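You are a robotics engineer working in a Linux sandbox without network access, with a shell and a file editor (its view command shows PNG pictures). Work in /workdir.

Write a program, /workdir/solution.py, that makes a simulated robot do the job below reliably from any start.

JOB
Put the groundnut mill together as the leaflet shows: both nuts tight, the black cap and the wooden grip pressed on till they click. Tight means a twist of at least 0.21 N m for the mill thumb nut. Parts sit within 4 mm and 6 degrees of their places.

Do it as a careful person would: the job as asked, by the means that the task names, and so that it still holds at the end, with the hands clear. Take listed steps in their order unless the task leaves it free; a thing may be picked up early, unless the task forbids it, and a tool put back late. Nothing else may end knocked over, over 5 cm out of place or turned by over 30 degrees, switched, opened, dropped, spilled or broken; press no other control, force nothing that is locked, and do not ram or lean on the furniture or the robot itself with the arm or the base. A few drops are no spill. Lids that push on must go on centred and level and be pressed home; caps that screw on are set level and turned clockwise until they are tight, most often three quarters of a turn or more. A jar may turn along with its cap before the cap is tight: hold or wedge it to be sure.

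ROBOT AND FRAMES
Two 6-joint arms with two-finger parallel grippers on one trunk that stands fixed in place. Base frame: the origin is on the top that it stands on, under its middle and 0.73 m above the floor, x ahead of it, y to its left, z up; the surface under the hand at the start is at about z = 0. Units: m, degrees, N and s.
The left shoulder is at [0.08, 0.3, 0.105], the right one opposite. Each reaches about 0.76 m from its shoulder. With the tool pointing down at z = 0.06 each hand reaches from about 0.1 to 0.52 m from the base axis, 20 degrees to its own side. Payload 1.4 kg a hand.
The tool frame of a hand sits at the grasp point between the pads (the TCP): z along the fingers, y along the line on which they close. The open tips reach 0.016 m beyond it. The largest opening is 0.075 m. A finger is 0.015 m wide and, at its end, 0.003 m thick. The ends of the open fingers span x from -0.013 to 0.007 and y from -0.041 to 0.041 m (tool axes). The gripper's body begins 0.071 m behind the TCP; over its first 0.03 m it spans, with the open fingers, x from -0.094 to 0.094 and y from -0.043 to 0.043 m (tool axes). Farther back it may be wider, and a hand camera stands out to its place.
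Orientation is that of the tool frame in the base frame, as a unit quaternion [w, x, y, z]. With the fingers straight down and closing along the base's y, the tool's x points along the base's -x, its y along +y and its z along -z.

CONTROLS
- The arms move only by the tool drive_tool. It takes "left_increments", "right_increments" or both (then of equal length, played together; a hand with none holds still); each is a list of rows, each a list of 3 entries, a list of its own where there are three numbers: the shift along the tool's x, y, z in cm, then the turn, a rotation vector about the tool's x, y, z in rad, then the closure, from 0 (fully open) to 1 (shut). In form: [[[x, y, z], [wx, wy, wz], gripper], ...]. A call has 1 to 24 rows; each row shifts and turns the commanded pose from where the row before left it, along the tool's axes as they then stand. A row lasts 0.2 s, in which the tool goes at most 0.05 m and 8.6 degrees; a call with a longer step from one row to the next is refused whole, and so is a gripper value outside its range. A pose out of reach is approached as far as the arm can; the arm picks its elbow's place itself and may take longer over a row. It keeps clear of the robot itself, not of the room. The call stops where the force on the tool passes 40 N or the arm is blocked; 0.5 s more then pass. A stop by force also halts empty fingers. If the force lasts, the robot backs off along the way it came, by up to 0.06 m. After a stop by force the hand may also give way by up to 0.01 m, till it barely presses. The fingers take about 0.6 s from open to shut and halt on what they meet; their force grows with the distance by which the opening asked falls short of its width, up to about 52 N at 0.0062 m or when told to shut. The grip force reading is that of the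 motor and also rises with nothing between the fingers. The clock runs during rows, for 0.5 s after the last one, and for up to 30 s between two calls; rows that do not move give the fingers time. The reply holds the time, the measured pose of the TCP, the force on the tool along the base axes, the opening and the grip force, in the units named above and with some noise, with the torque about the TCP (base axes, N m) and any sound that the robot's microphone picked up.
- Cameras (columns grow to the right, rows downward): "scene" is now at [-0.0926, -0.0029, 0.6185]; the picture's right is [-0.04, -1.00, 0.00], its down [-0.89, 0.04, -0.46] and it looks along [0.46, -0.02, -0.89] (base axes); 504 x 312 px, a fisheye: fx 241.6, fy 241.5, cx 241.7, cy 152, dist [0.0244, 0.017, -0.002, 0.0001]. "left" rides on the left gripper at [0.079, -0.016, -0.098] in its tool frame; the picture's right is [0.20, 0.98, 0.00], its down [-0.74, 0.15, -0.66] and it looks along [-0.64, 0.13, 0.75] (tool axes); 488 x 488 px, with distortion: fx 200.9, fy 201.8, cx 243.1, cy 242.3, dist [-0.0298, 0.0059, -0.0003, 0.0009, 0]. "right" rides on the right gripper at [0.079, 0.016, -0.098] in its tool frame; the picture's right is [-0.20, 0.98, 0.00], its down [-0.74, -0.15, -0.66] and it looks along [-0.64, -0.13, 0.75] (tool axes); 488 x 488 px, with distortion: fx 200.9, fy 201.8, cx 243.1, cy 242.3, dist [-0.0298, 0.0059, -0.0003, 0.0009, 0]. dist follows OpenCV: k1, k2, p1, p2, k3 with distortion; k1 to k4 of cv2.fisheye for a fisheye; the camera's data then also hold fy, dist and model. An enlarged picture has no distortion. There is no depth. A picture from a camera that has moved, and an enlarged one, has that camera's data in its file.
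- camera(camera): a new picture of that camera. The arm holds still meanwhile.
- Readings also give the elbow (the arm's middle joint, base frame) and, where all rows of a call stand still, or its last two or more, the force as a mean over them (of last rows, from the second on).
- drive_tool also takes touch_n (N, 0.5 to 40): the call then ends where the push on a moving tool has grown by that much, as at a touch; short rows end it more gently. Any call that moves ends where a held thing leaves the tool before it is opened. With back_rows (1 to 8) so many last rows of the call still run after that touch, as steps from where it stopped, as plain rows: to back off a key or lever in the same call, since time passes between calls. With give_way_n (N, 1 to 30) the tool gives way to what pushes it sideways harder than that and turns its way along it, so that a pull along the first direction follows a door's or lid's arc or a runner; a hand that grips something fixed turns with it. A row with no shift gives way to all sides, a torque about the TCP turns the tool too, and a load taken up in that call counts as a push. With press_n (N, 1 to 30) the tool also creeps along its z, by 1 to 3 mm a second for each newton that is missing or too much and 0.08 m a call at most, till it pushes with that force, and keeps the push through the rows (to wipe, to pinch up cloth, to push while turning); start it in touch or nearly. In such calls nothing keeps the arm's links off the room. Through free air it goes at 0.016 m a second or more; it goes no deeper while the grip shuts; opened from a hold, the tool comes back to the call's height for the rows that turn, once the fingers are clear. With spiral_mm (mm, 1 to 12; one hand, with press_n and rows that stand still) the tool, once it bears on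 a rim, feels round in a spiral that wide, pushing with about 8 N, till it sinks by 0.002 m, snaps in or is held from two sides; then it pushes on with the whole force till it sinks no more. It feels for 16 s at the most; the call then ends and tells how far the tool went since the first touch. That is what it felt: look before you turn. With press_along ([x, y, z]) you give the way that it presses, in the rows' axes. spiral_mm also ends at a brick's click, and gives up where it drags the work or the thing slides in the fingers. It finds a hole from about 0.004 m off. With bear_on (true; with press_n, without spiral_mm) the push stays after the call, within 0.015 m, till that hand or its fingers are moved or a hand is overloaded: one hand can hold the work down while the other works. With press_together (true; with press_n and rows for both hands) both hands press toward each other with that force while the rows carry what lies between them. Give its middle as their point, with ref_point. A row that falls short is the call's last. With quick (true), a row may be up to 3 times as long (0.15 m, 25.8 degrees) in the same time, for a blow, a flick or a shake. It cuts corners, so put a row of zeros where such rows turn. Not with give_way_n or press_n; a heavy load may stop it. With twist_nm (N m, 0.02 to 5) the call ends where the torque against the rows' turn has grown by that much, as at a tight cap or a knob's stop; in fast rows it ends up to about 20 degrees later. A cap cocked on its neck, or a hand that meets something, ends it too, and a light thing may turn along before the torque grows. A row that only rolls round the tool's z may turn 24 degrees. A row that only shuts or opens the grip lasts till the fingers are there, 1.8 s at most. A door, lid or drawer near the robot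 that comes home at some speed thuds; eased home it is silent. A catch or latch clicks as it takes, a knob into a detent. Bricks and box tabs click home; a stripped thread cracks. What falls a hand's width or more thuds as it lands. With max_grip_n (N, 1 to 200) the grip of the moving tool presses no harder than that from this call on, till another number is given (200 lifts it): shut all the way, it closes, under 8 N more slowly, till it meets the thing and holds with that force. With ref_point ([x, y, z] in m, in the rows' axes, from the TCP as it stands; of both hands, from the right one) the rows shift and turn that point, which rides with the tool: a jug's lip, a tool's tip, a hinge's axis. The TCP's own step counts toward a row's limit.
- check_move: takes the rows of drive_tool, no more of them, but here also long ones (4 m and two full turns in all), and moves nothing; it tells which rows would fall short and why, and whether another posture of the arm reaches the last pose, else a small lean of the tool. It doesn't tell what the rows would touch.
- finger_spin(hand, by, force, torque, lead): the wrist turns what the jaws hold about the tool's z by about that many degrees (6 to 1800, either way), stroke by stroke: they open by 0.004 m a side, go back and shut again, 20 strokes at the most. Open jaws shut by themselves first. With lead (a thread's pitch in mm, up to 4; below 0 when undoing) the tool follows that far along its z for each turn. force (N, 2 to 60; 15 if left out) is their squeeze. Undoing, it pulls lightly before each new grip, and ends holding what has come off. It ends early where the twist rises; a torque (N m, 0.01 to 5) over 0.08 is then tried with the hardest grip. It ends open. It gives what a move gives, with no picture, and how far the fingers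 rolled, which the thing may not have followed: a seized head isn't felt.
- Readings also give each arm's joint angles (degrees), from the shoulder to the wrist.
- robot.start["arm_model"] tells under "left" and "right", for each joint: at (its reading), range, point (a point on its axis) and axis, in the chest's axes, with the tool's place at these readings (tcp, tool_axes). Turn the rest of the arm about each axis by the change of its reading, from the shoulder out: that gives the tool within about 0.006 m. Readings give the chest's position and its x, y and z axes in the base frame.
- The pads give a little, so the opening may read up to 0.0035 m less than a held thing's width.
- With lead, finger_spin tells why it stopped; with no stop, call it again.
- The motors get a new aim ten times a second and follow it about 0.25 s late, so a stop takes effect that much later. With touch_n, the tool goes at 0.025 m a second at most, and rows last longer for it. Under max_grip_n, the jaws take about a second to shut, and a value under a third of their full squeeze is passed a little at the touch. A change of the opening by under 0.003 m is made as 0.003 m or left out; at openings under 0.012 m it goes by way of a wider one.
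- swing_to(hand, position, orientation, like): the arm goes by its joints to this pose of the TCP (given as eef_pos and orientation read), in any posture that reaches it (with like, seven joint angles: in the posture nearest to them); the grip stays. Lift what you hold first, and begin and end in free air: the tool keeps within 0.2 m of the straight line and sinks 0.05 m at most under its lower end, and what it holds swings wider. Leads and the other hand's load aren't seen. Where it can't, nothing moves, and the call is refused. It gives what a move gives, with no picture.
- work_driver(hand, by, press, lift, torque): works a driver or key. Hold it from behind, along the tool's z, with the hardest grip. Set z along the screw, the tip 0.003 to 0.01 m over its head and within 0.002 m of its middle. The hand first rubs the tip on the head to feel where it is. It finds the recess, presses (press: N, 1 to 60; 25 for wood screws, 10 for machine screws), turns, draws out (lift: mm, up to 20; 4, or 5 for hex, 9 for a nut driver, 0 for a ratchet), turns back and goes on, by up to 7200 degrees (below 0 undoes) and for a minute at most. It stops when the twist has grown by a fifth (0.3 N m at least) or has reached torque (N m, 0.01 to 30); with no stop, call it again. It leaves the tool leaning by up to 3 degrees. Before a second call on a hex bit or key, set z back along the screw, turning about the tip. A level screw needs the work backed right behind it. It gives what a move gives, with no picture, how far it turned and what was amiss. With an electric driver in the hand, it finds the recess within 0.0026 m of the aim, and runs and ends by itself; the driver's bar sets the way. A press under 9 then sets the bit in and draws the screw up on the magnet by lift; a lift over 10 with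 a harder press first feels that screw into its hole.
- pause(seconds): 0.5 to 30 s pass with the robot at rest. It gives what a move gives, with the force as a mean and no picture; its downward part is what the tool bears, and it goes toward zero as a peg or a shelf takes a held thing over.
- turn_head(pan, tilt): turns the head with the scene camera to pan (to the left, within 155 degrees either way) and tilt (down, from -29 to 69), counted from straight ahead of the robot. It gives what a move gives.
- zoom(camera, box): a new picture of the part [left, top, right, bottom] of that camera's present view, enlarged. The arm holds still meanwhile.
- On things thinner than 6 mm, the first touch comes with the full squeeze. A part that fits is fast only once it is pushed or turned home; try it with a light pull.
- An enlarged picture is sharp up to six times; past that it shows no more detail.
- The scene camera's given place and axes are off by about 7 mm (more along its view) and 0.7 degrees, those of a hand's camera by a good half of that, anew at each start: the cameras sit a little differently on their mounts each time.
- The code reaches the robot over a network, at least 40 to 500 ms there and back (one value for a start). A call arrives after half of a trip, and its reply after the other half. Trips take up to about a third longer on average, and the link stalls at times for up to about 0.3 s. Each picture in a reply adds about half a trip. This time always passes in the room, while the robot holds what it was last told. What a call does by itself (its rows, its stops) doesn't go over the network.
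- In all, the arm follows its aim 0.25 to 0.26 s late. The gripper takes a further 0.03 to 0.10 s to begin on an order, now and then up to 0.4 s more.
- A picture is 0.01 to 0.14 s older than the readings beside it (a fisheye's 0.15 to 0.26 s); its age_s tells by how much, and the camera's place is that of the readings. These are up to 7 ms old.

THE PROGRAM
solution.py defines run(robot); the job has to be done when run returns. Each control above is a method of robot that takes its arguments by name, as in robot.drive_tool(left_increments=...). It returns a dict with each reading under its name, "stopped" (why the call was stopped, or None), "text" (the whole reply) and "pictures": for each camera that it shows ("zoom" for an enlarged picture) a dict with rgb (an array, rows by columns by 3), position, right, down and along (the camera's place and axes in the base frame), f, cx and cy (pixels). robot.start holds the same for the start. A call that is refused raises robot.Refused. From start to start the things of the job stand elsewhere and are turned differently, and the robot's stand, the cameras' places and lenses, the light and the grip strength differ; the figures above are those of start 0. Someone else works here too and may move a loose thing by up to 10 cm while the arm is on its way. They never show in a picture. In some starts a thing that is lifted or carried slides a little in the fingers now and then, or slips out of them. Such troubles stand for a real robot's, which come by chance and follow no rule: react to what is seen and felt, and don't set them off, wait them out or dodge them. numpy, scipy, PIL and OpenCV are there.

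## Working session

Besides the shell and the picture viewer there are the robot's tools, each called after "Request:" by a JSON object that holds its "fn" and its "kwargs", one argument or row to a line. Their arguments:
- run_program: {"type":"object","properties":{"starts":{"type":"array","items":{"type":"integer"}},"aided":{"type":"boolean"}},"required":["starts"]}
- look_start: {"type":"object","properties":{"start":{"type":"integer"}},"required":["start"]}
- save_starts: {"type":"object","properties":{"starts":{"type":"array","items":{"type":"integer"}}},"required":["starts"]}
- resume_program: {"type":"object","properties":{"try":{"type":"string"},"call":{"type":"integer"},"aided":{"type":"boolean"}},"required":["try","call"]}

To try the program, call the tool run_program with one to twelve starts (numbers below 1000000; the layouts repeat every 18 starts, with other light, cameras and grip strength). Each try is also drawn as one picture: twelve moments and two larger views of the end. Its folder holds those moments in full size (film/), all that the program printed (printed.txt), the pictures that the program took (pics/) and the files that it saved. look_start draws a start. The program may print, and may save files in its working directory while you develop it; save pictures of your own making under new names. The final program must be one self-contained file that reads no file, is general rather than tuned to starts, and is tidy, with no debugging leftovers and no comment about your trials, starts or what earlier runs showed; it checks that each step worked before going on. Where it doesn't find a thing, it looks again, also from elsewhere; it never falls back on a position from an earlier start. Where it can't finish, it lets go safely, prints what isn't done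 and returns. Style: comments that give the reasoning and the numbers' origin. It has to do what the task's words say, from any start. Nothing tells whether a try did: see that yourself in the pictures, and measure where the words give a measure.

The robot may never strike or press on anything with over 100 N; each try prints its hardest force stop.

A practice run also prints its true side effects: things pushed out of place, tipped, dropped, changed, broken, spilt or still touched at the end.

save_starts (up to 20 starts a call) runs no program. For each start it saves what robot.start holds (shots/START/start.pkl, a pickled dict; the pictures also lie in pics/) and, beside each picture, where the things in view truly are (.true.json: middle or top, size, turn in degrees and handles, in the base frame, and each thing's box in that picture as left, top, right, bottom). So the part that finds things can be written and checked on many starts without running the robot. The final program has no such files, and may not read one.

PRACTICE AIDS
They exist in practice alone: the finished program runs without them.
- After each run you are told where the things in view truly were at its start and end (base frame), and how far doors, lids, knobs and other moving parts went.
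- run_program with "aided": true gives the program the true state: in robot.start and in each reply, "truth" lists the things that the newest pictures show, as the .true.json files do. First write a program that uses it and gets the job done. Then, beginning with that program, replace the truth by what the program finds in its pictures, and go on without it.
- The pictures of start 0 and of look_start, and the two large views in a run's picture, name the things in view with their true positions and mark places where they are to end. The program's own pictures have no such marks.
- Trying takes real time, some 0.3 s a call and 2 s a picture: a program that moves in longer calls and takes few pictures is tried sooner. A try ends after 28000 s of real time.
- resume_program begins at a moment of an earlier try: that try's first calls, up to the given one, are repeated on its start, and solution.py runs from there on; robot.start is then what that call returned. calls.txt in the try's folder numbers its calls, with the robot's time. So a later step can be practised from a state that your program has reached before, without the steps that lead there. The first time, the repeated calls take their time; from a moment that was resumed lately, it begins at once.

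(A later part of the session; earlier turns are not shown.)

```bash
cd /workdir/dev; cat p4_kin.py p5_find.py p6_arm.py
```

```text
# ----------------------------------------------------------------------------
# The arm's geometry.
# ----------------------------------------------------------------------------
def spins(axis, angles):
    """Rotation matrices about one coordinate axis, for an array of angles."""
    R = np.zeros(np.shape(angles) + (3, 3))
    i, j = (axis + 1) % 3, (axis + 2) % 3
    R[..., axis, axis] = 1
    R[..., i, i] = R[..., j, j] = np.cos(angles)
    R[..., j, i], R[..., i, j] = np.sin(angles), -np.sin(angles)
    return R


MOVING = [0, 1, 3, 4, 5, 6]  # of the seven joints in the readings, the third is fixed
LEVEL_HAND = np.array([[0, 0, 1], [0, 1, 0], [-1, 0, 0]], float)  # fingers along x, camera below


def hand_axes(heading, tilt, roll=0.0):
    """Tool axes with the fingers `tilt` from straight down, towards `heading`."""
    return turn(UP * heading) @ spins(1, np.pi / 2 - tilt) @ spins(0, roll) @ LEVEL_HAND


class Linkage:
    """Closed-form kinematics for arrays of poses. The six joints are: azimuth,
    upper arm's elevation, elbow bend, wrist bend, wrist yaw and roll."""

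    def __init__(self, model, chest):
        point, axis = np.array(model["point"]) + chest, unit(model["axis"])
        self.base, shoulder, elbow, wrist = point[0], point[1], point[3], point[4]
        ends = np.linalg.lstsq(np.c_[axis[5], -axis[6]], point[6] - point[5], rcond=None)[0]
        cross = point[6] + ends[1] * axis[6]  # where the yaw and roll axes meet
        tool = pose(np.array(model["tcp"]) + chest, np.array(model["tool_axes"]).T)
        self.shoulder = np.array([length((shoulder - self.base)[:2]), shoulder[2]])
        self.links = length(elbow - shoulder), length(wrist - elbow), length(cross - wrist)
        self.offset = -carry(inverse(tool), cross)
        now = self.joints(tool)
        room = (np.array(model["range"]) - np.array(model["at"])[:, None])[MOVING] * DEG
        # Each joint's sense follows from its axis; these are the axes of mine.
        side = np.array([-np.sin(now[0]), np.cos(now[0]), 0])
        mine = [UP, -side, side, side, np.cross(unit(cross - wrist), side), tool[:3, 2]]
        self.sense = np.sign(np.sum(axis[MOVING] * mine, 1))
        self.zero = now - self.sense * np.array(model["at"])[MOVING] * DEG
        self.low, self.high = np.sort(now[:, None] + self.sense[:, None] * room, 1).T

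    def from_readings(self, degrees):
        return self.zero + self.sense * np.array(degrees)[MOVING] * DEG

    def joints(self, T):
        """Joint angles for tool poses; NaN where the arm is too short."""
        R = T[..., :3, :3]
        w = T[..., :3, 3] - R @ self.offset - [*self.base[:2], 0]
        azimuth = np.arctan2(w[..., 1], w[..., 0])
        local = spins(2, -azimuth) @ R @ LEVEL_HAND.T
        yaw = np.arcsin(np.clip(local[..., 1, 0], -1, 1))
        pitch = np.arctan2(local[..., 2, 0], local[..., 0, 0])
        roll = np.arctan2(-local[..., 1, 2], local[..., 1, 1])
        upper, fore, short = self.links
        out = np.hypot(w[..., 0], w[..., 1]) - self.shoulder[0] - short * np.cos(pitch)
        up = w[..., 2] - self.shoulder[1] - short * np.sin(pitch)
        with np.errstate(invalid="ignore"):
            bend = np.arccos((out ** 2 + up ** 2 - upper ** 2 - fore ** 2) / (2 * upper * fore))
        lift = np.arctan2(up, out) + np.arctan2(fore * np.sin(bend), upper + fore * np.cos(bend))
        return np.stack([azimuth, lift, bend, wrap(lift - bend - pitch), yaw, roll], -1)

    def skeleton(self, q):
        """Shoulder, elbow, wrist and wrist cross for joint angles."""
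        slopes = np.cumsum(q[..., 1:4] * [1, -1, -1], -1)
        steps = np.stack([np.cos(slopes), np.sin(slopes)], -1) * np.array(self.links)[:, None]
        plane = self.shoulder + np.cumsum(np.concatenate([0 * steps[..., :1, :], steps], -2), -2)
        return np.stack([self.base[0] + plane[..., 0] * np.cos(q[..., :1]),
                         self.base[1] + plane[..., 0] * np.sin(q[..., :1]), plane[..., 1]], -1)

    def tool(self, q):
        q = np.asarray(q, float)
        T = np.zeros(q.shape[:-1] + (4, 4))
        T[..., :3, :3] = (spins(2, q[..., 0]) @ spins(1, q[..., 2] + q[..., 3] - q[..., 1])
                          @ spins(2, q[..., 4]) @ spins(0, q[..., 5]) @ LEVEL_HAND)
        T[..., :3, 3] = self.skeleton(q)[..., 3, :] + T[..., :3, :3] @ self.offset
        T[..., 3, 3] = 1
        return T

    def slack(self, q):
        """How far the joints are from their nearest stop (negative: out of reach).
        A nearly straight elbow counts as a stop, as the arm is unsteady there; so does the
        fold of elbow and wrist at which check_move has the hand meet the upper arm."""
        room = np.minimum(np.minimum(q - self.low, self.high - q).min(-1), 160 * DEG - q[..., 2] - 0.42 * q[..., 3])
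        return np.nan_to_num(np.minimum(room, q[..., 2] - 18 * DEG), nan=-1.0)


# ----------------------------------------------------------------------------
# Finding things on the table by colour, outline and edges.
# ----------------------------------------------------------------------------
def stitched(tiles, focal=850.0):
    """One picture from enlarged pictures that a camera took without moving."""
    ends = [(np.array([[0, 0], t["rgb"].shape[1::-1]]) - [t["cx"], t["cy"]]) / t["f"] for t in tiles]
    low, high = np.min(ends, (0, 1)), np.max(ends, (0, 1))
    size = tuple(int(n) for n in (high - low) * focal)
    total, weight = 0, 1e-6
    for tile in tiles:
        k = focal / tile["f"]
        warp = np.c_[np.eye(2) * k, -low * focal - k * np.array([tile["cx"], tile["cy"]])]
        ramps = [np.minimum(np.arange(n) + 1, n - np.arange(n)) for n in tile["rgb"].shape[:2]]
        share = cv2.warpAffine(np.minimum.outer(*ramps).astype(np.float32) ** 2, warp, size)[..., None]
        total += share * cv2.warpAffine(tile["rgb"], warp, size, borderMode=cv2.BORDER_REPLICATE)
        weight += share
    return dict(tiles[0], rgb=(total / weight).astype(np.uint8), f=focal, cx=-low[0] * focal, cy=-low[1] * focal)


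class Colours:
    """Sorts a view's pixels by their colour against the green table's, which
    cancels the camera's cast and the light. warm is log(red / green), cool is
    log(blue / green) and bright is log(green), each less the table's."""

    def __init__(self, view):
        log = cv2.GaussianBlur(view.log, (0, 0), 0.7)
        r, g, b = log.transpose(2, 0, 1)
        green = (g - r > 0.07) & (2 * g - r - b > 0.08) & (g > 3.6)
        r, g, b = (log - (np.median(log[green], 0) if green.any() else 0)).transpose(2, 0, 1)
        self.warm, self.cool, self.bright = r - g, b - g, g
        self.blank = view.rgb.max(2) == 0
        # Measured (warm, cool): table within 0.06 of nought, greys (0.17, 0.1 to 0.2),
        # wood (0.42, -0.1 to -0.25), brass (0.38, -0.67), red paint (0.9, 0.1).
        red = self.warm > 0.6
        gold = ~red & (self.cool < -0.38) & (self.warm > 0.12)
        wood = ~red & ~gold & (self.warm > 0.29) & (self.cool < 0.03)
        # Black gloss mirrors the table's green, but darker than any shadow.
        self.table = ~gold & (0.7 * self.warm + 0.3 * self.cool < 0.085) & (self.bright > -0.8)
        grey = ~(red | gold | wood | self.table | self.blank)
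        self.masks = {"red": red, "gold": gold, "wood": wood,
                      "light": grey & (self.bright > -0.65), "dark": grey & (self.bright < -0.15)}


def silhouette(view, scene, grown=0):
    """The pixels that the scene's solids cover, widened by `grown` pixels."""
    mask = np.zeros((view.height, view.width), np.uint8)
    for solids, T in scene:
        for solid in solids:
            points = carry(T, solid.hull())
            if np.max((points - view.eye[:3, 3]) @ view.eye[:3, 2]) > 0.01:
                cv2.fillConvexPoly(mask, cv2.convexHull(np.round(view.project(points)).astype(np.int32)), 1)
    return cv2.dilate(mask, np.ones((2 * grown + 1,) * 2, np.uint8)) > 0


def outline_match(view, image, kind, poses, fine=True):
    """For each pose, the image's mean within the part's outline less that just
    outside it. For an image that is 1 on the part's colour, a true pose gives about 1."""
    def seen(points, poses):
        return view.project(points @ poses[:, :3, :3].transpose(0, 2, 1) + poses[:, None, :3, 3])

    scores = view.pick(image, seen(kind.patch if fine else kind.core, poses), 0.5).mean(1)
    likely = scores > (0 if fine else 0.55)
    angles = np.linspace(0, 2 * np.pi, 33 if fine else 13)[1:]
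    ways = np.c_[np.cos(angles), np.sin(angles)]
    corners = seen(kind.corners, poses[likely])
    rim = np.take_along_axis(corners, np.argmax(corners @ ways.T, 1)[..., None], 1)
    rim = np.concatenate([rim, (rim + np.roll(rim, 1, 1)) / 2], 1)
    ways = np.vstack([ways, unit(ways + np.roll(ways, 1, 0))])
    scale = view.focal[0] / np.linalg.norm(poses[likely, :3, 3] - view.eye[:3, 3], axis=1)
    scores[likely] -= view.pick(image, rim + ways * scale[:, None, None] * (2 if fine else 5) * MM, 0.5).mean(1)
    return np.where(likely, scores, 0)


def grid(low, high, step):
    x, y = np.meshgrid(*[np.arange(a, b + step / 2, step) for a, b in zip(low[:2], high[:2])])
    return np.c_[x.ravel(), y.ravel(), 0 * x.ravel()]


def search(view, colours, kind, rest, low, high, known, yaws=None, count=1):
    """Looks for a part that rests on the table in the pose `rest`, at any turn,
    with its middle between the corners low and high. `known` is the scene of
    things already placed. Returns (score, pose) for the likely spots, best first."""
    image = colours.masks[kind.colour].astype(np.float32)
    image[silhouette(view, known, 1) | colours.blank] = 0.5
    middle = carry(rest, kind.middle)
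    if yaws is None:
        period = kind.period if rest[2, 2] ** 2 > 0.9 else 2 * np.pi
        yaws = np.arange(0, period + 1e-6, min(7 * MM / kind.size, 15 * DEG))
    spots = grid(low, high, np.clip(kind.size / 10, 3 * MM, 7 * MM)) + middle[2] * UP
    # Only spots near a rim of the right colour can hold the part.
    span = int(kind.size * view.focal[0] / length(spots.mean(0) - view.eye[:3, 3])) | 1
    share = view.pick(cv2.blur((image > 0.7).astype(np.float32), (span, span)), view.project(spots), 0)
    spots = spots[(share > 0.04) & (view.pick(cv2.dilate(colours.table.astype(np.uint8), np.ones((3 * span,) * 2)),
                                             view.project(spots), 0) > 0)]
    if len(spots) == 0:
        return []
    poses = np.tile([upright((0, 0, 0), yaw) @ shifted(rest, -middle) for yaw in yaws], (len(spots), 1, 1, 1))
    poses[..., :3, 3] += spots[:, None]
    scores = np.stack([outline_match(view, image, kind, poses[:, j], False) for j in range(len(yaws))], 1)
    found = []
    while len(found) < 14 and scores.max() > 0.25 and sum(f[0] > 1.35 for f in found) < count:
        i, j = np.unravel_index(np.argmax(scores), scores.shape)
        # Trying the other quarter turns too tells the ends and sides of a nearly even part apart.
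        quarters = range(int(round((yaws[-1] - yaws[0]) / (np.pi / 2))) or 1)
        starts = [turned_about(poses[i, j], n * np.pi / 2 * UP, spots[i]) for n in quarters]
        found.append(max((judged(view, colours, image, kind, T, known) for T in starts), key=lambda f: f[0]))
        scores[np.linalg.norm(spots - spots[i], axis=1) < kind.size + 8 * MM] = 0
    return sorted(found, key=lambda f: -f[0])


def judged(view, colours, image, kind, T, known):
    """Fits the part's edges from T. The score adds outline and edges, each up to
    1, and takes off for a grey of the wrong shade."""
    for step in (3 * MM, 2 * MM, 1 * MM):
        turns = (0, -0.7, 0.7) if kind.period or abs(T[2, 2]) < 0.9 else (0,)
        near = np.array([shifted(turned_about(T, UP * n * step / kind.size, carry(T, kind.middle)), by)
                         for by in grid([-step] * 2, [step] * 2, step) for n in turns])
        scores = outline_match(view, image, kind, near)
        T = near[np.argmax(scores)]
    if scores.max() < 0.3:
        return float(scores.max()), T
    spread = ([3 * MM, 3 * MM, 0.3 * MM], [0.2 * DEG, 0.2 * DEG, 5 * DEG])
    T, support, _ = max((fit([view], kind.solids, T, known, spread, reach=reach * MM) for reach in (1.5, 4)),
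                        key=lambda f: f[1])
    if kind.bore:
        # The bore is what tells a burr from the cooker's discs of the same size.
        support = (support + edge_support(view, kind.bore, T, known)) / 2
    score = outline_match(view, image, kind, T[None])[0] + support
    if kind.shade is not None:
        pixels = view.project(carry(T, kind.patch))
        pixels = pixels[view.pick(image, pixels, 0) > 0.7]
        if len(pixels):
            cool, bright = (np.percentile(view.pick(i, pixels, 0), 60) for i in (colours.cool, colours.bright))
            score -= max(abs(cool - kind.shade[0]) - 0.03, 0) * 6 + max(abs(bright - kind.shade[1]) - 0.25, 0) * 2
    return float(score), T


# ----------------------------------------------------------------------------
# Driving an arm accurately in spite of its soft, sticky joints.
# ----------------------------------------------------------------------------
WIDEST = 0.075


class Trouble(Exception):
    """A step did not work out; the message says what was seen or felt."""


class Arm:
    """Poses given to and got from an Arm are true ones. Pictures supply what the motors'
    readings lack: the joints' `offsets`, and for the rest a turn (`bias`) and a shift (`drift`)."""

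    # A joint follows only once its aim is this far beyond it (measured in small steps).
    PLAY = np.array([0.05, 0.1, 0.1, 0.75, 0.6, 0.7]) * DEG
    SAG = np.array([0.4, 1, 1, 2, 1.2, 1.2]) * DEG  # in free air no joint trails its aim by more
    STIFFNESS = np.array([200, 240, 190, 11, 11, 10])  # N m a radian, measured while pressing

    def __init__(self, robot, side, sounds):
        self.robot, self.side, self.sounds = robot, side, sounds
        self.linkage = Linkage(robot.start["arm_model"][side], np.array(robot.start["chest position"]))
        self.offsets, self.bias, self.drift, self.sightings = np.zeros(6), np.eye(4), np.zeros(3), []
        self.read(robot.start)
        self.aim, self.gap = self.q.copy(), WIDEST
        self.lean = np.zeros(6)  # how much of its play each joint has taken up, -1 to 1
        self.lens = View(robot.start["pictures"][side])
        self.given_mount = inverse(self.linkage.tool(self.q)) @ self.lens.eye
        self.mount = self.given_mount
        self.at_mill = None  # the tool's true pose and the joints when the mill was last seen

    def read(self, reply):
        w, x, y, z = reply[self.side + "_orientation"]
        self.q = self.linkage.joints(pose(reply[self.side + "_eef_pos"], Rotation.from_quat([x, y, z, w]).as_matrix()))
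        self.opening = reply[self.side + "_opening"]
        self.listen(reply)

    def listen(self, reply):
        heard = reply["text"].partition("heard:")[2].partition("\n")[0]
        self.sounds += heard.replace(",", " ").split()

    @property
    def tool(self):
        return self.tools(self.q)

    def tools(self, q):
        T = self.linkage.tool(q + self.offsets) @ self.bias
        T[..., :3, 3] += self.drift
        return T

    def joints(self, T):
        T = np.array(T)
        T[..., :3, 3] -= self.drift
        return self.linkage.joints(T @ inverse(self.bias)) - self.offsets

    def is_at(self, T, q=None):
        """Takes note that the tool truly is at T, with the joints as they are or at q."""
        reading = self.linkage.tool((self.q if q is None else q) + self.offsets)
        self.bias, self.drift = pose(axes=reading[:3, :3].T @ T[:3, :3]), T[:3, 3] - reading[:3, 3]

    def learn(self, shift, angle):
        """Keeps the tool's present pose as a sighting, good to a shift and an angle, and fits
        the joints' offsets to all sightings. That carries what was seen over to other postures."""
        T = self.tool
        self.sightings = [s for s in self.sightings if np.abs(s[0] - self.q).max() > 6 * DEG]
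        self.sightings.append((self.q, T, np.repeat([shift, angle], 3)))
        q, seen, errors = (np.array(column) for column in zip(*self.sightings))
        # Big joints are found up to a degree off, the wrist's up to 6; the arm's foot some millimetres.
        likely = np.r_[np.array([0.7, 0.7, 0.7, 3, 3, 4]) * DEG, [6 * MM] * 3]

        def misses(x):
            tools = self.linkage.tool(q + x[:6])
            turns = Rotation.from_matrix(seen[:, :3, :3] @ tools[:, :3, :3].transpose(0, 2, 1)).as_rotvec()
            return np.r_[(np.c_[(seen - tools)[:, :3, 3] - x[6:], turns] / errors).ravel(), x / likely]
        self.offsets = least_squares(misses, np.r_[self.offsets, 0, 0, 0], x_scale=likely, loss="soft_l1").x[:6]
        self.is_at(T)

    def hand(self):
        """The hand as an entry of a scene: it hides things from its camera."""
        return hand_solids(self.opening), self.tool

    def look(self, points):
        """An enlarged picture of the given points from the hand's camera."""
        self.lens.eye = self.tool @ self.mount
        reply = self.robot.zoom(camera=self.side, box=self.lens.box_around(points))
        view = View(reply["pictures"]["zoom"])
        self.listen(reply)
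        # The wrist creeps on after a move; the picture tells where it has got to.
        self.q = self.linkage.joints(view.eye @ inverse(self.given_mount))
        view.eye = self.tool @ self.mount
        return view

    def find_mount(self):
        """Places the camera on the hand by the two open fingertips, which must
        show dark against a plain ground. Their corners lie at `tips`."""
        tips = np.array([[6.5, side * (self.opening / MM / 2 + 1.3), 15.5] for side in (-1, 1)]) * MM
        view = self.look(carry(self.tool, np.vstack([tips + [0, side * 0.022, 0] for side in (-1, 1)])))
        view.eye = self.given_mount
        grey = view.rgb.mean(2)
        dark = np.argwhere(grey < 0.55 * np.median(grey))[:, ::-1]
        seen = []
        for pixel in view.project(tips):
            near = dark[np.linalg.norm(dark - pixel, axis=1) < 0.1 * view.focal[0]]
            if len(near) < 50:
                raise Trouble(f"the {self.side} fingertips do not show")
            seen.append(near[near[:, 1] < near[:, 1].min() + 4].mean(0))
        offset = least_squares(lambda by: (view.project(tips + by * MM) - seen).ravel(), np.zeros(3)).x
        self.mount = shifted(self.given_mount, -offset * MM)

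    def send(self, aims, gap=None, **how):
        """Plays joint aims as rows of drive_tool. A change of the fingers' gap comes
        first, in a row of its own. Returns why it stopped, or None."""
        gap = self.gap if gap is None else float(np.clip(gap, 0, WIDEST))
        rows, last = [], self.aim
        for aim in [self.aim] * (gap != self.gap) + list(aims):
            whole = inverse(self.linkage.tool(last)) @ self.linkage.tool(aim)
            # A row may go 50 mm and 8.6 degrees at most.
            count = int(max(length(whole[:3, 3]) / 0.044, length(turn_of(whole)) / (7.5 * DEG))) + 1
            between = np.linspace(last, aim, count + 1)
            for a, b in zip(between, between[1:]):
                step = inverse(self.linkage.tool(a)) @ self.linkage.tool(b)
                rows.append((b, [(step[:3, 3] * 100).tolist(), turn_of(step).tolist(), 1 - gap / WIDEST]))
            last = aim
        for first in range(0, len(rows), 24):
            some, sag = rows[first:first + 24], self.aim - self.q
            reply = self.robot.drive_tool(**{self.side + "_increments": [row for _, row in some]}, **how)
            self.read(reply)
            self.gap = gap
            for aim, _ in some:
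                self.lean = np.clip(self.lean + (aim - self.aim) / self.PLAY / 2, -1, 1)
                self.aim = aim
            if reply["stopped"] or "commanded pose is now the measured" in reply["text"]:
                self.aim, self.lean = self.q.copy(), np.zeros(6)
                return (reply["stopped"] or "it fell short").partition(";")[0]
            if "out of reach" in reply["text"]:
                self.aim = self.q + sag
                return "it was out of reach"
        return None

    @property
    def sag(self):
        """How far the joints' load holds them back from their aims."""
        return self.aim - self.q - self.lean * self.PLAY

    def follow(self, path, gap=None, sag=None, **how):
        """Takes the joints along a path, aiming ahead of each by its sag and its play."""
        sag = self.sag if sag is None else sag
        aims, lean = [], self.lean
        for before, q in zip([self.q, *path], path):
            # The play is crossed gradually, or the readings' scatter would make it hunt.
            lean = np.clip(lean + (q - before) / (0.3 * DEG), -1, 1)
            aims.append(q + sag + lean * self.PLAY)
        stopped = self.send(aims + aims[-1:], gap, **how)
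        if not stopped:
            self.lean = lean
        return stopped

    def through(self, poses, **how):
        path = self.joints(poses)
        if np.min(self.linkage.slack(path)) < -1 * DEG:
            raise Trouble("a move would leave the arm's reach")
        return self.follow(path, **how)

    def line(self, goal, speed=0.05, **how):
        """Moves the tool straight to a pose, at `speed` in m/s."""
        start = self.tool
        far = max(length(goal[:3, 3] - start[:3, 3]), 0.15 * length(turn_of(inverse(start) @ goal)))
        count = int(far / (0.2 * speed)) + 1
        return self.through([blend(start, goal, (n + 1) / count) for n in range(count)], **how)

    def withdraw(self, by):
        """Shifts the tool straight by a vector, as far as the arm reaches."""
        path = self.joints([shifted(self.tool, share * by) for share in np.linspace(0, 1, int(length(by) / 0.01) + 2)[1:]])
        path = path[:np.argmin(np.r_[self.linkage.slack(path), -1] > 0)]
        return self.follow(path) if len(path) else None

    def slopes(self, point):
        """How a point of the tool (tool axes) moves with each joint, 3 x 6."""
        return np.array([carry(T, point) - carry(self.tool, point) for T in self.tools(self.q + np.eye(6) * 1e-4)]).T / 1e-4

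    def nudge(self, point, by, rows=1, force=0.0, **how):
        """Shifts a point of the tool by the three big joints alone. They have hardly any play, so
        this is the exact way to go a few millimetres. `force` (N) is added to the point's downward
        push: each joint is aimed ahead by as much as its share will bend it, or the soft wrist
        would turn the push aside."""
        slopes = self.slopes(point)
        step = np.r_[np.linalg.solve(slopes[:, :3], by), 0, 0, 0] - force * slopes[2] / self.STIFFNESS
        aims = [np.clip(self.aim + step * min(n / rows, 1), self.linkage.low, self.linkage.high) for n in range(1, rows + 2)]
        return self.send(aims, **how)

    def settle(self, goal, point=(0, 0, 0), within=0.9 * MM):
        """Brings the tool to a pose, above all its `point` (tool axes)."""
        for attempt in range(4):
            miss = carry(goal, point) - carry(self.tool, point)
            if attempt < 2 and (length(turn_of(inverse(goal) @ self.tool)) > 0.9 * DEG or length(miss) > 5 * MM):
                stopped = self.line(goal)
            elif length(miss) > within:
                stopped = self.nudge(point, miss * (1 if length(miss) > 2 * MM else 0.7))
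            else:
                return
            if stopped:
                raise Trouble(f"the {self.side} hand was stopped: {stopped}")

    def set_gap(self, gap, **how):
        return self.send([], gap, **how)
```

```bash
cd /workdir/dev; cat p7_plan.py p8_table.py
```

```text
# ----------------------------------------------------------------------------
# Free space, grasps and routes.
# ----------------------------------------------------------------------------
def hand_balls():
    """Balls (x, y, z, radius in tool axes) that cover a shut hand and its camera, and the
    way each goes as the hand opens. A finger is a wedge that widens away from the camera."""
    balls = []
    for z, xs, radius, out in ((13.5, (-2, 3.5), 2.5, 1.3), (7.5, (-9, -3, 3), 3.2, 2.2), (0, (-15, -6, 3.5), 4.5, 3),
                               (-11, (-24, -11, 2), 6.5, 4.5), (-24, (-35, -18, -1), 9, 7.5),
                               (-40, (-54, -29, -3), 12, 10.5), (-59, (-82, -56, -30, -4), 14, 12.5)):
        balls += [(x, side * out, z, radius) for x in xs for side in (-1, 1)]
    sides = [np.sign(ball[1]) for ball in balls]
    balls += [(x, y, -84, 16) for x in (-82, -57, -32, -7) for y in (-28, 0, 28)]
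    balls += [(-68, 0, -105, 30), (-40, 0, -125, 33), (-44, 0, -162, 36), (12, 0, -119, 12), (42, 0, -116, 16),
              (84, -16, -111, 22), (84, 16, -111, 22)]
    return np.array(balls) * MM, np.pad(sides, (0, len(balls) - len(sides))) / 2


HAND, OPENS = hand_balls()


def arm_balls(linkage, q):
    """Centres of balls of radius LINK that cover the arm from shoulder to wrist."""
    shoulder, elbow, wrist, cross = np.moveaxis(linkage.skeleton(q), -2, 0)
    flat = unit((cross - linkage.base) * [1, 1, 0])
    motor = cross + 0.045 * np.cross(unit(cross - wrist), np.cross(UP, flat))
    return np.stack([shoulder + s * (elbow - shoulder) for s in (0.2, 0.4, 0.6, 0.8)]
                    + [elbow + s * (wrist - elbow) for s in (0, 0.2, 0.4, 0.6, 0.8, 1)] + [cross, motor], -2)


LINK = 0.042


class Space:
    """What is in the way: the table, points on the things on it, and the wall on its left."""

    def __init__(self, points, wall):
        self.tree, self.wall = cKDTree(points), wall

    def room(self, centres, radii):
        gap = self.tree.query(centres, distance_upper_bound=float(np.max(radii)) + 0.04)[0]
        return np.minimum(np.minimum(gap, self.wall - centres[..., 1]) - radii, 0.04)

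    def clearance(self, arm, q, gap, load=None):
        """The least distance from arm, hand and load (points in tool axes) to anything,
        for each row of joints. The fingertips may come five times as near to the table."""
        T = arm.tools(q)
        links = arm_balls(arm.linkage, q + arm.offsets) + arm.drift
        centres = (HAND[:, :3] @ T[:, :3, :3].transpose(0, 2, 1) + T[:, None, :3, 3]
                   + OPENS[:, None] * (T[:, :3, 1] * np.reshape(gap, (-1, 1)))[:, None])
        small = HAND[:, 3] < 0.01
        least = [self.room(centres[:, small], HAND[small, 3]), self.room(centres[:, ~small], HAND[~small, 3]),
                 self.room(links, LINK), (centres[..., 2] - HAND[:, 3]) * np.where(HAND[:, 2] > -0.02, 5, 1)]
        # The hand against its own upper arm and base; check_move stops the camera 90 and 118 mm from them.
        own = np.concatenate([links[:, :4], np.tile(arm.linkage.base + arm.drift + UP * [[-0.03], [0.02]], (len(q), 1, 1))], 1)
        apart = np.linalg.norm(centres[:, [0, 1, -10, -8, -2, -1], None] - own[:, None], axis=3)
        least += [apart[:, :4].min(2) - LINK - 0.035, apart[:, 4:, :4].min(2) - 0.083, apart[:, 4:, 4:].min(2) - 0.11]
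        if load is not None:
            points = load @ T[:, :3, :3].transpose(0, 2, 1) + T[:, None, :3, 3]
            least += [self.room(points, 0.002), points[..., 2],
                      np.linalg.norm(points[:, :, None] - own[:, None], axis=3).min(2) - LINK - 0.01]
        return np.min([each.min(1) for each in least], 0)

    def merit(self, arm, tools, gaps):
        """How good tool poses are, from 0 (only just possible) to 1 (ample room and reach).
        There is one gap of the fingers for all, or one for each entry of the first axis."""
        q = arm.joints(tools.reshape(-1, 4, 4))
        gaps = np.repeat(gaps, len(q) // np.size(gaps))
        merit = np.minimum((arm.linkage.slack(q) - 3 * DEG) / (10 * DEG), 1)
        able = merit > 0
        if able.any():
            merit[able] = np.minimum(merit[able], (self.clearance(arm, q[able], gaps[able]) - 3 * MM) / (9 * MM))
        return merit.reshape(tools.shape[:-2])

    def route(self, arm, goal, gap, load=None):
        """Joint angles that lead from where the arm is to `goal` through free air:
        the shortest way over a net of way points, its legs checked only as needed."""
        ends = np.array([arm.q, goal])
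        raised = arm.joints(lifted(arm.tools(ends), [0.025, 0.05, 0.09, 0.15])).reshape(-1, 6)
        back = arm.joints([T @ pose((0, 0, -d)) for T in arm.tools(ends) for d in (0.04, 0.08)])
        inward = -np.sign(arm.linkage.base[1])
        net = [arm.joints(pose([*(arm.linkage.base[:2] + r * np.array([np.cos(a), np.sin(a)])), z], hand_axes(a, t * DEG)))
               for a in inward * np.arange(-30, 91, 15) * DEG for r in (0.2, 0.29, 0.38, 0.47)
               for z, t in ((0.1, 15), (0.18, 25), (0.27, 42), (0.36, 70))]
        nodes = np.vstack([raised, back, net])
        nodes = nodes[arm.linkage.slack(nodes) > 3 * DEG]
        nodes = np.vstack([ends, nodes[self.clearance(arm, nodes, gap, load) > 0.008]])
        places, tight = arm.tools(nodes)[:, :3, 3], self.clearance(arm, ends, gap, load)
        if tight[1] < 0:
            raise Trouble(f"there is no room for the {arm.side} arm where it is to go")
        far = (np.linalg.norm(places[:, None] - places, axis=2)
               + 0.1 * np.linalg.norm(nodes[:, None] - nodes, axis=2))
        for margin in (0.022, 0.012):
            cost, checked = far + 0.03, set()
            for _ in range(400):
                total, before = dijkstra(cost, indices=0, return_predecessors=True)
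                if not np.isfinite(total[1]):
                    break
                chain = [1]
                while chain[0]:
                    chain.insert(0, before[chain[0]])
                legs = [leg for leg in zip(chain, chain[1:]) if leg not in checked]
                if not legs:
                    return nodes[chain]
                for i, j in legs:
                    checked.add((i, j))
                    q = np.linspace(nodes[i], nodes[j], int(far[i, j] / 0.012) + 2)
                    # Close to a tight start or goal the margin may be as small as it is there.
                    away = np.linalg.norm(arm.tools(q)[:, None, :3, 3] - places[:2], axis=2)
                    needed = np.minimum(np.min(tight - 0.002 + 0.15 * away, 1), margin)
                    if np.any(self.clearance(arm, q, gap, load) < needed):
                        cost[i, j] = cost[j, i] = np.inf
        raise Trouble(f"there is no free way for the {arm.side} arm")


class Grasp:
    """A way to hold a part: the tool's pose in the part's frame and the width
    between the pads (given in mm and degrees). `slant` leans the whole hand about its
    heading, for a sloping wall. `cost` counts against it when there is a choice."""

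    def __init__(self, point, heading, tilt, width, floor=0.0, depth=None, slant=0.0, spare=18, cost=0.0):
        lean = turn(slant * DEG * np.array([np.cos(heading * DEG), np.sin(heading * DEG), 0]))
        axes = lean @ hand_axes(heading * DEG, tilt * DEG)
        if depth is None:
            # The pads take the point as deep between them as leaves the tips 3 mm over the floor.
            free = point[2] - floor - 3 - 6 * abs(axes[2, 0])
            depth = np.clip(16 - free / max(-axes[2, 2], 0.1), 3, 13)
        self.tool = pose((np.array(point) - axes @ [1, 0, depth]) * MM, axes)
        self.point, self.width, self.up = np.array(point) * MM, width * MM, lean @ UP
        self.gap = min(self.width + spare * MM, WIDEST)
        self.cost = cost + abs(min(abs(tilt), abs(abs(tilt) - 90)) - 25) / 200


def grasps_for(name):
    tilts = (-15, 0, 12, 22, 28, 34, 39, 43)
    sideways = [s * t for s in (-1, 1) for t in range(50, 131, 8)]
    if name in ("lower burr", "upper burr"):
        return [Grasp((0, 0, 9), 0, t, 56) for t in tilts]
    if name == "bowl":
        return [Grasp((0, 0, 18), 0, t, 37.8, floor=5.3) for t in tilts]
    if name == "spindle":
        return [Grasp((0, 0, z), 0, t, 10) for z in (125, 145) for t in (22, 28, 34, 39, 45, 55)]
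    if name == "hopper":
        # Across the wall, clear of the ears. The pads settle midway between the cone's slope and the upright rim.
        return [Grasp((48.5 * np.cos(a * DEG), 48.5 * np.sin(a * DEG), 40), a + 90 * s, t, 9, depth=5,
                      slant=17 * s, spare=24)
                for a in range(30, 151, 12) for s in (-1, 1) for t in tilts]
    if name == "bridge":
        # Across the middle ring the fingers can turn 24 degrees before they meet the bar.
        # Held by its far half, its near end would hide everything from the camera.
        return ([Grasp((-28, 0, 8), 0, t, 13.6, cost=0.15) for t in tilts]
                + [Grasp((0, 0, 8), h, t, 24, cost=0.01 * (24 - abs(h))) for h in (-24, -16, 16, 24) for t in tilts + (48, 54)])
    if name == "crank":
        return ([Grasp((x, 0, 7), h, t, 13.6) for x in (30, 55) for h in (0, 180) for t in tilts]
                + [Grasp((0, 0, 8), h, t, 26, cost=0.1) for h in (-24, 24, 156, 204) for t in tilts]
                + [Grasp((PIN, 0, 29), h, t, 8, floor=15, cost=0.3) for h in range(0, 360, 20) for t in tilts + (50,)])
    if name == "grip":
        # Taken a little askew, it turns square to the pads as they close.
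        return [Grasp((0, 0, 20), 0, t, 23.6, depth=9, slant=s, cost=abs(s) / 60) for t in sideways for s in (0, -20, 20)]
    height, width = {"worm": (22, 24.2), "nut": (13, 29.2), "collar": (19, 22), "cap": (11, 22)}[name]
    return [Grasp((0, 0, height), 0, t, width) for t in tilts]


def alike(kind, T):
    """The poses in which a part at T looks the same."""
    period = kind.period or 10 * DEG
    return np.array([T @ upright((0, 0, 0), a) for a in np.arange(0, 2 * np.pi - 1e-6, period)])


def lifted(poses, heights):
    out = np.repeat(poses[..., None, :, :], len(heights), -3)
    out[..., 2, 3] += heights
    return out


# ----------------------------------------------------------------------------
# What is where, and the moves that every step shares.
# ----------------------------------------------------------------------------
class Seat:
    """A part's place in the stand's frame (mm). On its way down the part passes `gates`:
    heights at which it meets a peg, each with the points of the part that must be on
    target there. It is let go `drop` above its place."""

    def __init__(self, name, height, gates, x=0, yaw=0, drop=2):
        self.name, self.height, self.release = name, height * MM, (height + drop) * MM
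        self.gates = [(z * MM, np.array(mouths) * MM) for z, mouths in gates]
        self.top = self.gates[0][0] if name != "hopper" else TIP * MM  # above this it is clear of the mill
        self.place = upright((x * MM, 0, height * MM), yaw * DEG)


BOSS, STUD, TIP = 62, 178, 217  # the heights of the boss, the studs and the seated spindle
BORE = [(0, 0, 0)]
# In the leaflet's order. The stand's x points to the left; the leaflet has the crank to the right.
# The hand does not fit down between the posts, so burrs and worm slide the last of their way.
SEATS = [Seat("bowl", 30, [(BOSS, BORE)]),
         Seat("spindle", 30, [(BOSS, BORE)]),
         Seat("lower burr", 62, [(TIP, BORE)], drop=70),
         Seat("upper burr", 77, [(TIP, BORE)], drop=55),
         Seat("worm", 98, [(TIP, BORE)], drop=34),
         Seat("hopper", 94, [(STUD - 26, [(-POST, 0, 26), (POST, 0, 26)])]),
         Seat("bridge", 146, [(TIP, BORE), (STUD, [(-POST, 0, 0), (POST, 0, 0)])]),
         Seat("nut", 160, [(STUD, BORE)], x=POST, drop=8),
         Seat("nut", 160, [(STUD, BORE)], x=-POST, drop=8),
         Seat("collar", 160, [(TIP, BORE)]),
         Seat("crank", 190, [(TIP, BORE)], yaw=180),
         Seat("cap", 204.5, [(TIP, BORE)]),
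         Seat("grip", 204.5, [(231, BORE)], x=-PIN)]
SPINDLE, CRANK, CAP, GRIP = 1, 10, 11, 12
DROOPING = SEATS[CRANK].place @ pose((0, 0, 0.9 * MM), spins(1, 2.6 * DEG))  # the crank in its play, under the cap

PARK = np.array([0, 130, 75, 40, 0, 0]) * DEG  # folded up and back, out of the head's view
BENCH = np.array([0.04, -0.45]), np.array([0.68, 0.62])  # all of the table that the arms reach
STAND_SKIN = skin_of(STAND, 4 * MM)


class Part:
    def __init__(self, name, T):
        self.name, self.kind, self.T = name, KINDS[name], T
        self.reach = None  # how well a hand will get at it when its turn comes, once that is known

    @property
    def middle(self):
        return carry(self.T, self.kind.middle)


class Hold:
    """A part in a hand. T is the part's pose in tool axes."""

    def __init__(self, arm, part, grasp, T):
        self.arm, self.part, self.grasp, self.T = arm, part, grasp, T

    @property
    def pose(self):
        return self.arm.tool @ self.T

    @property
    def empty(self):
        """The pads give, so a held part reads about 1.5 mm narrower than it is."""
        return abs(self.arm.opening + 1.5 * MM - self.grasp.width) > 4.5 * MM

    def tool_for(self, goal):
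        return goal @ inverse(self.T)

    def point(self, of_part=(0, 0, 0)):
        return carry(self.T, of_part)


def rests_of(name):
    """The poses in which a part may rest on the table, the usual one first."""
    if name == "grip":  # on its bulge and its narrow end
        return [pose((0, 0, 11.8 * MM), spins(1, 86.7 * DEG))]
    return [np.eye(4)]


class Table:
    def __init__(self, robot):
        self.robot, self.sounds = robot, []
        self.arms = [Arm(robot, "left", self.sounds), Arm(robot, "right", self.sounds)]
        self.stand = self.head = self.left_edge = self.hold = None
        self.loose, self.fitted, self.clutter = [], [], np.zeros((0, 3))

    def parts(self, but=()):
        """The parts at rest."""
        return [p for p in self.fitted + self.loose if p not in but and not (self.hold and p is self.hold.part)]

    def scene(self, *but):
        """Everything at rest with a known shape and place."""
        return [(STAND, self.stand)] + [(p.kind.solids, p.T) for p in self.parts(but)]

    def load(self):
        """The held part as a scene."""
        return [(self.hold.part.kind.solids, self.hold.pose)] if self.hold else []

    def named(self, name):
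        return [p for p in self.loose if p.name == name]

    def space(self, arm, but=(), more=()):
        other = self.arms[arm is self.arms[0]]
        ways = unit([w for w in np.ndindex(5, 5, 5) if 0 in w or 4 in w] - np.array(2))
        balls = np.vstack([arm_balls(other.linkage, PARK), other.linkage.base, other.linkage.base - 0.04 * UP,
                           carry(other.linkage.tool(PARK), HAND[::5, :3]),
                           [(-0.025, 0, z) for z in np.arange(0, 0.7, 0.04)],  # the head's pole
                           [(0.005, 0, 0.03), (0, 0, 0.07)]])  # its foot, as far out as check_move guards it
        # A grab rail runs along the wall, 35 mm beyond the table's edge; the wall is 85 mm beyond.
        rail = [(x, self.left_edge + 0.035, z) for x in np.arange(-0.4, 0.7, 0.01) for z in (0.28, 0.3, 0.32)]
        return Space(np.vstack([carry(self.stand, STAND_SKIN), self.clutter, rail,
                                (balls[:, None] + LINK * ways).reshape(-1, 3) + arm.drift]
                               + [carry(p.T, p.kind.skin) for p in self.parts(but) + list(more)]),
                     self.left_edge + 0.08)

    # ---- looking with the head

    def head_view(self, points=None):
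        """The head's view of some points, or else of the whole table."""
        if points is not None:
            return View(self.robot.zoom(camera="scene", box=self.head.box_around(points))["pictures"]["zoom"],
                        self.head.eye)
        pixels = self.head.project(grid(*BENCH, 0.1))
        low = np.maximum(pixels.min(0), 0)
        high = np.minimum(pixels.max(0) + 10, [self.head.width, self.head.height])
        side = 134  # enlarged nearly four times, a pixel is under a millimetre
        lefts, tops = (np.linspace(a, b - side, int(np.ceil((b - a - 8) / (side - 8)))).astype(int).tolist()
                       for a, b in zip(low, high))
        return View(stitched([self.robot.zoom(camera="scene", box=[x, y, x + side, y + side])["pictures"]["zoom"]
                              for x in lefts for y in tops]), self.head.eye)

    def find_stand(self, view):
        """Finds the stand, and corrects the head camera so that it stands level on z = 0."""
        if self.stand is None:
            found = search(view, Colours(view), KINDS["plate"], np.eye(4), *BENCH, [])
            if not found:
                raise Trouble("the stand does not show")
            rough, reach = found[0][1], 0.015
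        else:
            rough, reach = self.stand, 0.04
        solids = STAND + [Placed(p.kind.solids, inverse(rough) @ p.T) for p in self.fitted]
        starts = sorted((slide_to_edges(view, solids, turned_about(rough, UP * a * DEG, rough[:3, 3]), [], reach)
                         for a in range(-12, 13, 2)), key=lambda start: -start[1])
        T, support, _ = max((fit([view], solids, T, [], (reach, [0.7 * DEG, 0.7 * DEG, 10 * DEG]), rough)
                             for T, _ in starts[:3]), key=lambda f: f[1])
        if support < 0.35:
            raise Trouble("the stand does not show")
        level = upright([*T[:2, 3], 0], np.pi / 2 + wrap(yaw_of(T) - np.pi / 2, np.pi))
        if self.stand is None:
            view.eye = self.head.eye = upright(level[:3, 3], yaw_of(T)) @ inverse(T) @ view.eye
        elif np.abs(carry(level, hull_of(STAND)) - carry(self.stand, hull_of(STAND))).max() < 8 * MM:
            return
        for part in self.fitted:
            part.T = level @ inverse(self.stand) @ part.T
        self.stand = level
        for arm in self.arms:
            arm.at_mill = None

    def survey(self):
        """Parks the arms and finds the parts still to be fitted, and all else that is in the way."""
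        for arm in self.arms:
            self.park(arm)
        view = self.head_view()
        self.find_stand(view)
        colours = Colours(view)
        self.loose = [p for p in self.loose if not self.has_gone(view, colours, p)]
        self.identify(view, colours, *BENCH)
        self.map_clutter(view, colours)

    def has_gone(self, view, colours, part):
        """Whether bare table shows where the part was. The slim spindle goes with its holder."""
        if part.name == "spindle" and part.T[2, 2] > 0.9:
            return all(self.has_gone(view, colours, holder) for holder in self.named("holder"))
        pixels = view.project(carry(part.T, part.kind.core))
        return view.pick(colours.table & ~colours.blank, pixels, False).mean() > 0.3

    def missing(self, name):
        wanted = 1 if name == "holder" else sum(seat.name == name for seat in SEATS[len(self.fitted):])
        return wanted - len(self.named(name))

    def identify(self, view, colours, low, high):
        """Looks for the missing parts between two corners on the table. Large and brightly
        coloured things come first: they then explain their share of the picture."""
        for name in ("holder", "bowl", "hopper", "crank", "bridge", "nut", "grip", "upper burr",
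                     "lower burr", "collar", "worm", "cap"):
            count = self.missing(name)
            if count > 0:
                found = search(view, colours, KINDS[name], rests_of(name)[0], low, high, self.scene(), count=count)
                self.loose += [Part(name, T) for score, T in found[:count] if score > 0.9]
        if self.missing("spindle"):
            self.loose += [Part("spindle", shifted(holder.T, 6 * MM * UP)) for holder in self.named("holder")]

    def map_clutter(self, view, colours):
        """Whatever is neither table nor a known thing is taken to be as big as it could
        be: a column on each spot, as high as the picture stays covered above it."""
        links = [([Lathe([(0, -70), (70, -35), (70, 35), (0, 70)])], pose(centre)) for arm in self.arms
                 for centre in np.vstack([arm_balls(arm.linkage, arm.q)[:5], arm.linkage.base])]
        plates = [([box(-55, 55, -125, 125, 0, 20)], pose(arm.linkage.base * [1, 1, 0])) for arm in self.arms]
        known = silhouette(view, self.scene() + links + plates, 5) | colours.blank
        spots = grid(BENCH[0] - [0, 0.1], BENCH[1] + 0.08, 0.008)
        on_table = view.pick(colours.table & ~colours.blank, view.project(spots), False)
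        self.left_edge = float(np.percentile(spots[on_table & (spots[:, 0] > 0.2), 1], 99.8))
        strange = cv2.morphologyEx((~colours.table & ~known).astype(np.uint8), cv2.MORPH_OPEN, np.ones((3, 3))) > 0
        spots = spots[spots[:, 1] < self.left_edge - 0.012]
        # Well behind the stand there are only the leaflets, which lean back by 25 degrees or so.
        lean = np.where(spots[:, 0] > self.stand[0, 3] + 0.16, np.tan(18 * DEG), 0)
        columns = spots[:, None] + np.arange(0, 0.28, 0.008)[:, None] * (UP + lean[:, None, None] * [1, 0, 0])
        pixels = view.project(columns)
        covered = view.pick(strange, pixels, False)
        standing = np.cumprod(covered | ~view.inside(pixels) | view.pick(known, pixels, True), 1) > 0
        standing &= np.cumsum(covered[:, ::-1] | ~view.inside(pixels)[:, ::-1], 1)[:, ::-1] > 0
        self.clutter = columns[standing & covered[:, :1]]

    # ---- moving

    def load_points(self, arm):
        return self.hold.point(skin_of(self.hold.part.kind.solids, 0.012)) if self.hold and self.hold.arm is arm else None

    def travel(self, arm, goal, gap=None):
        """Takes the arm through free air to a tool pose or to joint angles."""
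        goal = arm.joints(goal) if np.ndim(goal) == 2 else goal
        if arm.linkage.slack(goal) < 0:
            raise Trouble(f"a pose is out of the {arm.side} arm's reach")
        nodes = [arm.q, goal]
        if self.stand is not None:
            nodes = self.space(arm).route(arm, goal, max(arm.opening, gap or 0), self.load_points(arm))
        path = []
        for a, b in zip(nodes, nodes[1:]):
            step = inverse(arm.tools(a)) @ arm.tools(b)
            count = int(max(length(step[:3, 3]) / 0.028, np.abs(b - a).max() / (5 * DEG))) + 3
            path += [a + (b - a) * (1 - np.cos(np.pi * (n + 1) / count)) / 2 for n in range(count)]
        stopped = arm.follow(path, gap)
        if stopped:
            raise Trouble(f"the {arm.side} arm was stopped on its way: {stopped}")
        arm.aim = arm.q + np.clip(arm.aim - arm.q, -arm.SAG, arm.SAG)

    def park(self, arm):
        if np.abs(arm.q - PARK).max() > 4 * DEG:
            self.travel(arm, PARK, WIDEST if self.load_points(arm) is None else None)

    def vantage(self, arm, room):
        """Goes to a place, `room` clear of things, from which the hand's camera sees the whole mill."""
        heading = np.arctan2(*(self.stand[:2, 3] - arm.linkage.base[:2])[::-1])
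        back = np.array([np.cos(heading), np.sin(heading), 0])
        views = np.array([pose(self.stand[:3, 3] - d * back + z * UP, hand_axes(heading, t * DEG))
                          for d in (0.07, 0.11, 0.15, 0.2, 0.25) for z, t in ((0.26, 32), (0.22, 25), (0.17, 18))])
        q = arm.joints(views)
        free = np.minimum(self.space(arm).clearance(arm, np.nan_to_num(q), max(arm.gap, 0.04)), room)
        self.travel(arm, views[np.argmax(np.where(arm.linkage.slack(q) > 4 * DEG, free, -1))])

    def bring_out(self, arm):
        """Only one arm is out at a time. Its first move is to get its bearings."""
        self.park(self.arms[arm is self.arms[0]])
        if arm.at_mill is None:
            self.vantage(arm, 0.04)
            self.get_bearings(arm)
        arm.is_at(*arm.at_mill)

    def get_bearings(self, arm, also=()):
        """Corrects the arm's readings by how its camera sees the stand and the parts that sit firmly on it.
        A true fit has a support of 0.5 to 0.7, a false one about 0.3. Returns the picture, which shows `also` too."""
        firm = [p for p in self.parts(self.loose) if p.name in ("bowl", "hopper", "bridge")]
        mill = STAND + [Placed(p.kind.solids, inverse(self.stand) @ p.T) for p in firm]
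        rest = [(p.kind.solids, p.T) for p in self.parts(firm)]
        guess, found = (arm.tool, arm.q), []
        for roll in (None, 0, -5, 5)[arm.at_mill is None:]:
            arm.is_at(*guess)
            view = arm.look(np.vstack([carry(self.stand, hull_of(STAND) * (1.1 if roll is None else 1.5))]
                                      + [carry(T, hull_of(solids)) for solids, T in self.load() + list(also)]))
            for attempt in range(5):
                others, before = rest + [arm.hand()] + self.load(), arm.tool
                if roll is not None and not attempt:
                    start = turned_about(self.stand, view.eye[:3, 2] * roll * DEG, self.stand[:3, 3] + 0.08 * UP)
                    T, support = locate(view, mill, start, others, (0.025, 5 * DEG), 0.036, wide=True)
                else:
                    T, support = locate(view, mill, self.stand, others, (6 * MM, 1.5 * DEG), 0.012,
                                        carry(inverse(self.stand), before[:3, 3]))
                arm.is_at(self.stand @ inverse(T) @ before)
                view.eye = arm.tool @ arm.mount
                if length((arm.tool - before)[:3, 3]) < 3 * MM:
                    break
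            found.append((support, arm.tool, view))
            if support > 0.52:
                break
        support, tool, view = max(found, key=lambda f: f[0])
        if support < 0.42:
            arm.is_at(*guess)
            arm.at_mill = None
            raise Trouble(f"the {arm.side} hand's camera does not make out the stand")
        arm.is_at(tool)
        arm.learn(2 * MM, 0.5 * DEG)
        arm.at_mill = arm.tool, arm.q
        return view
```

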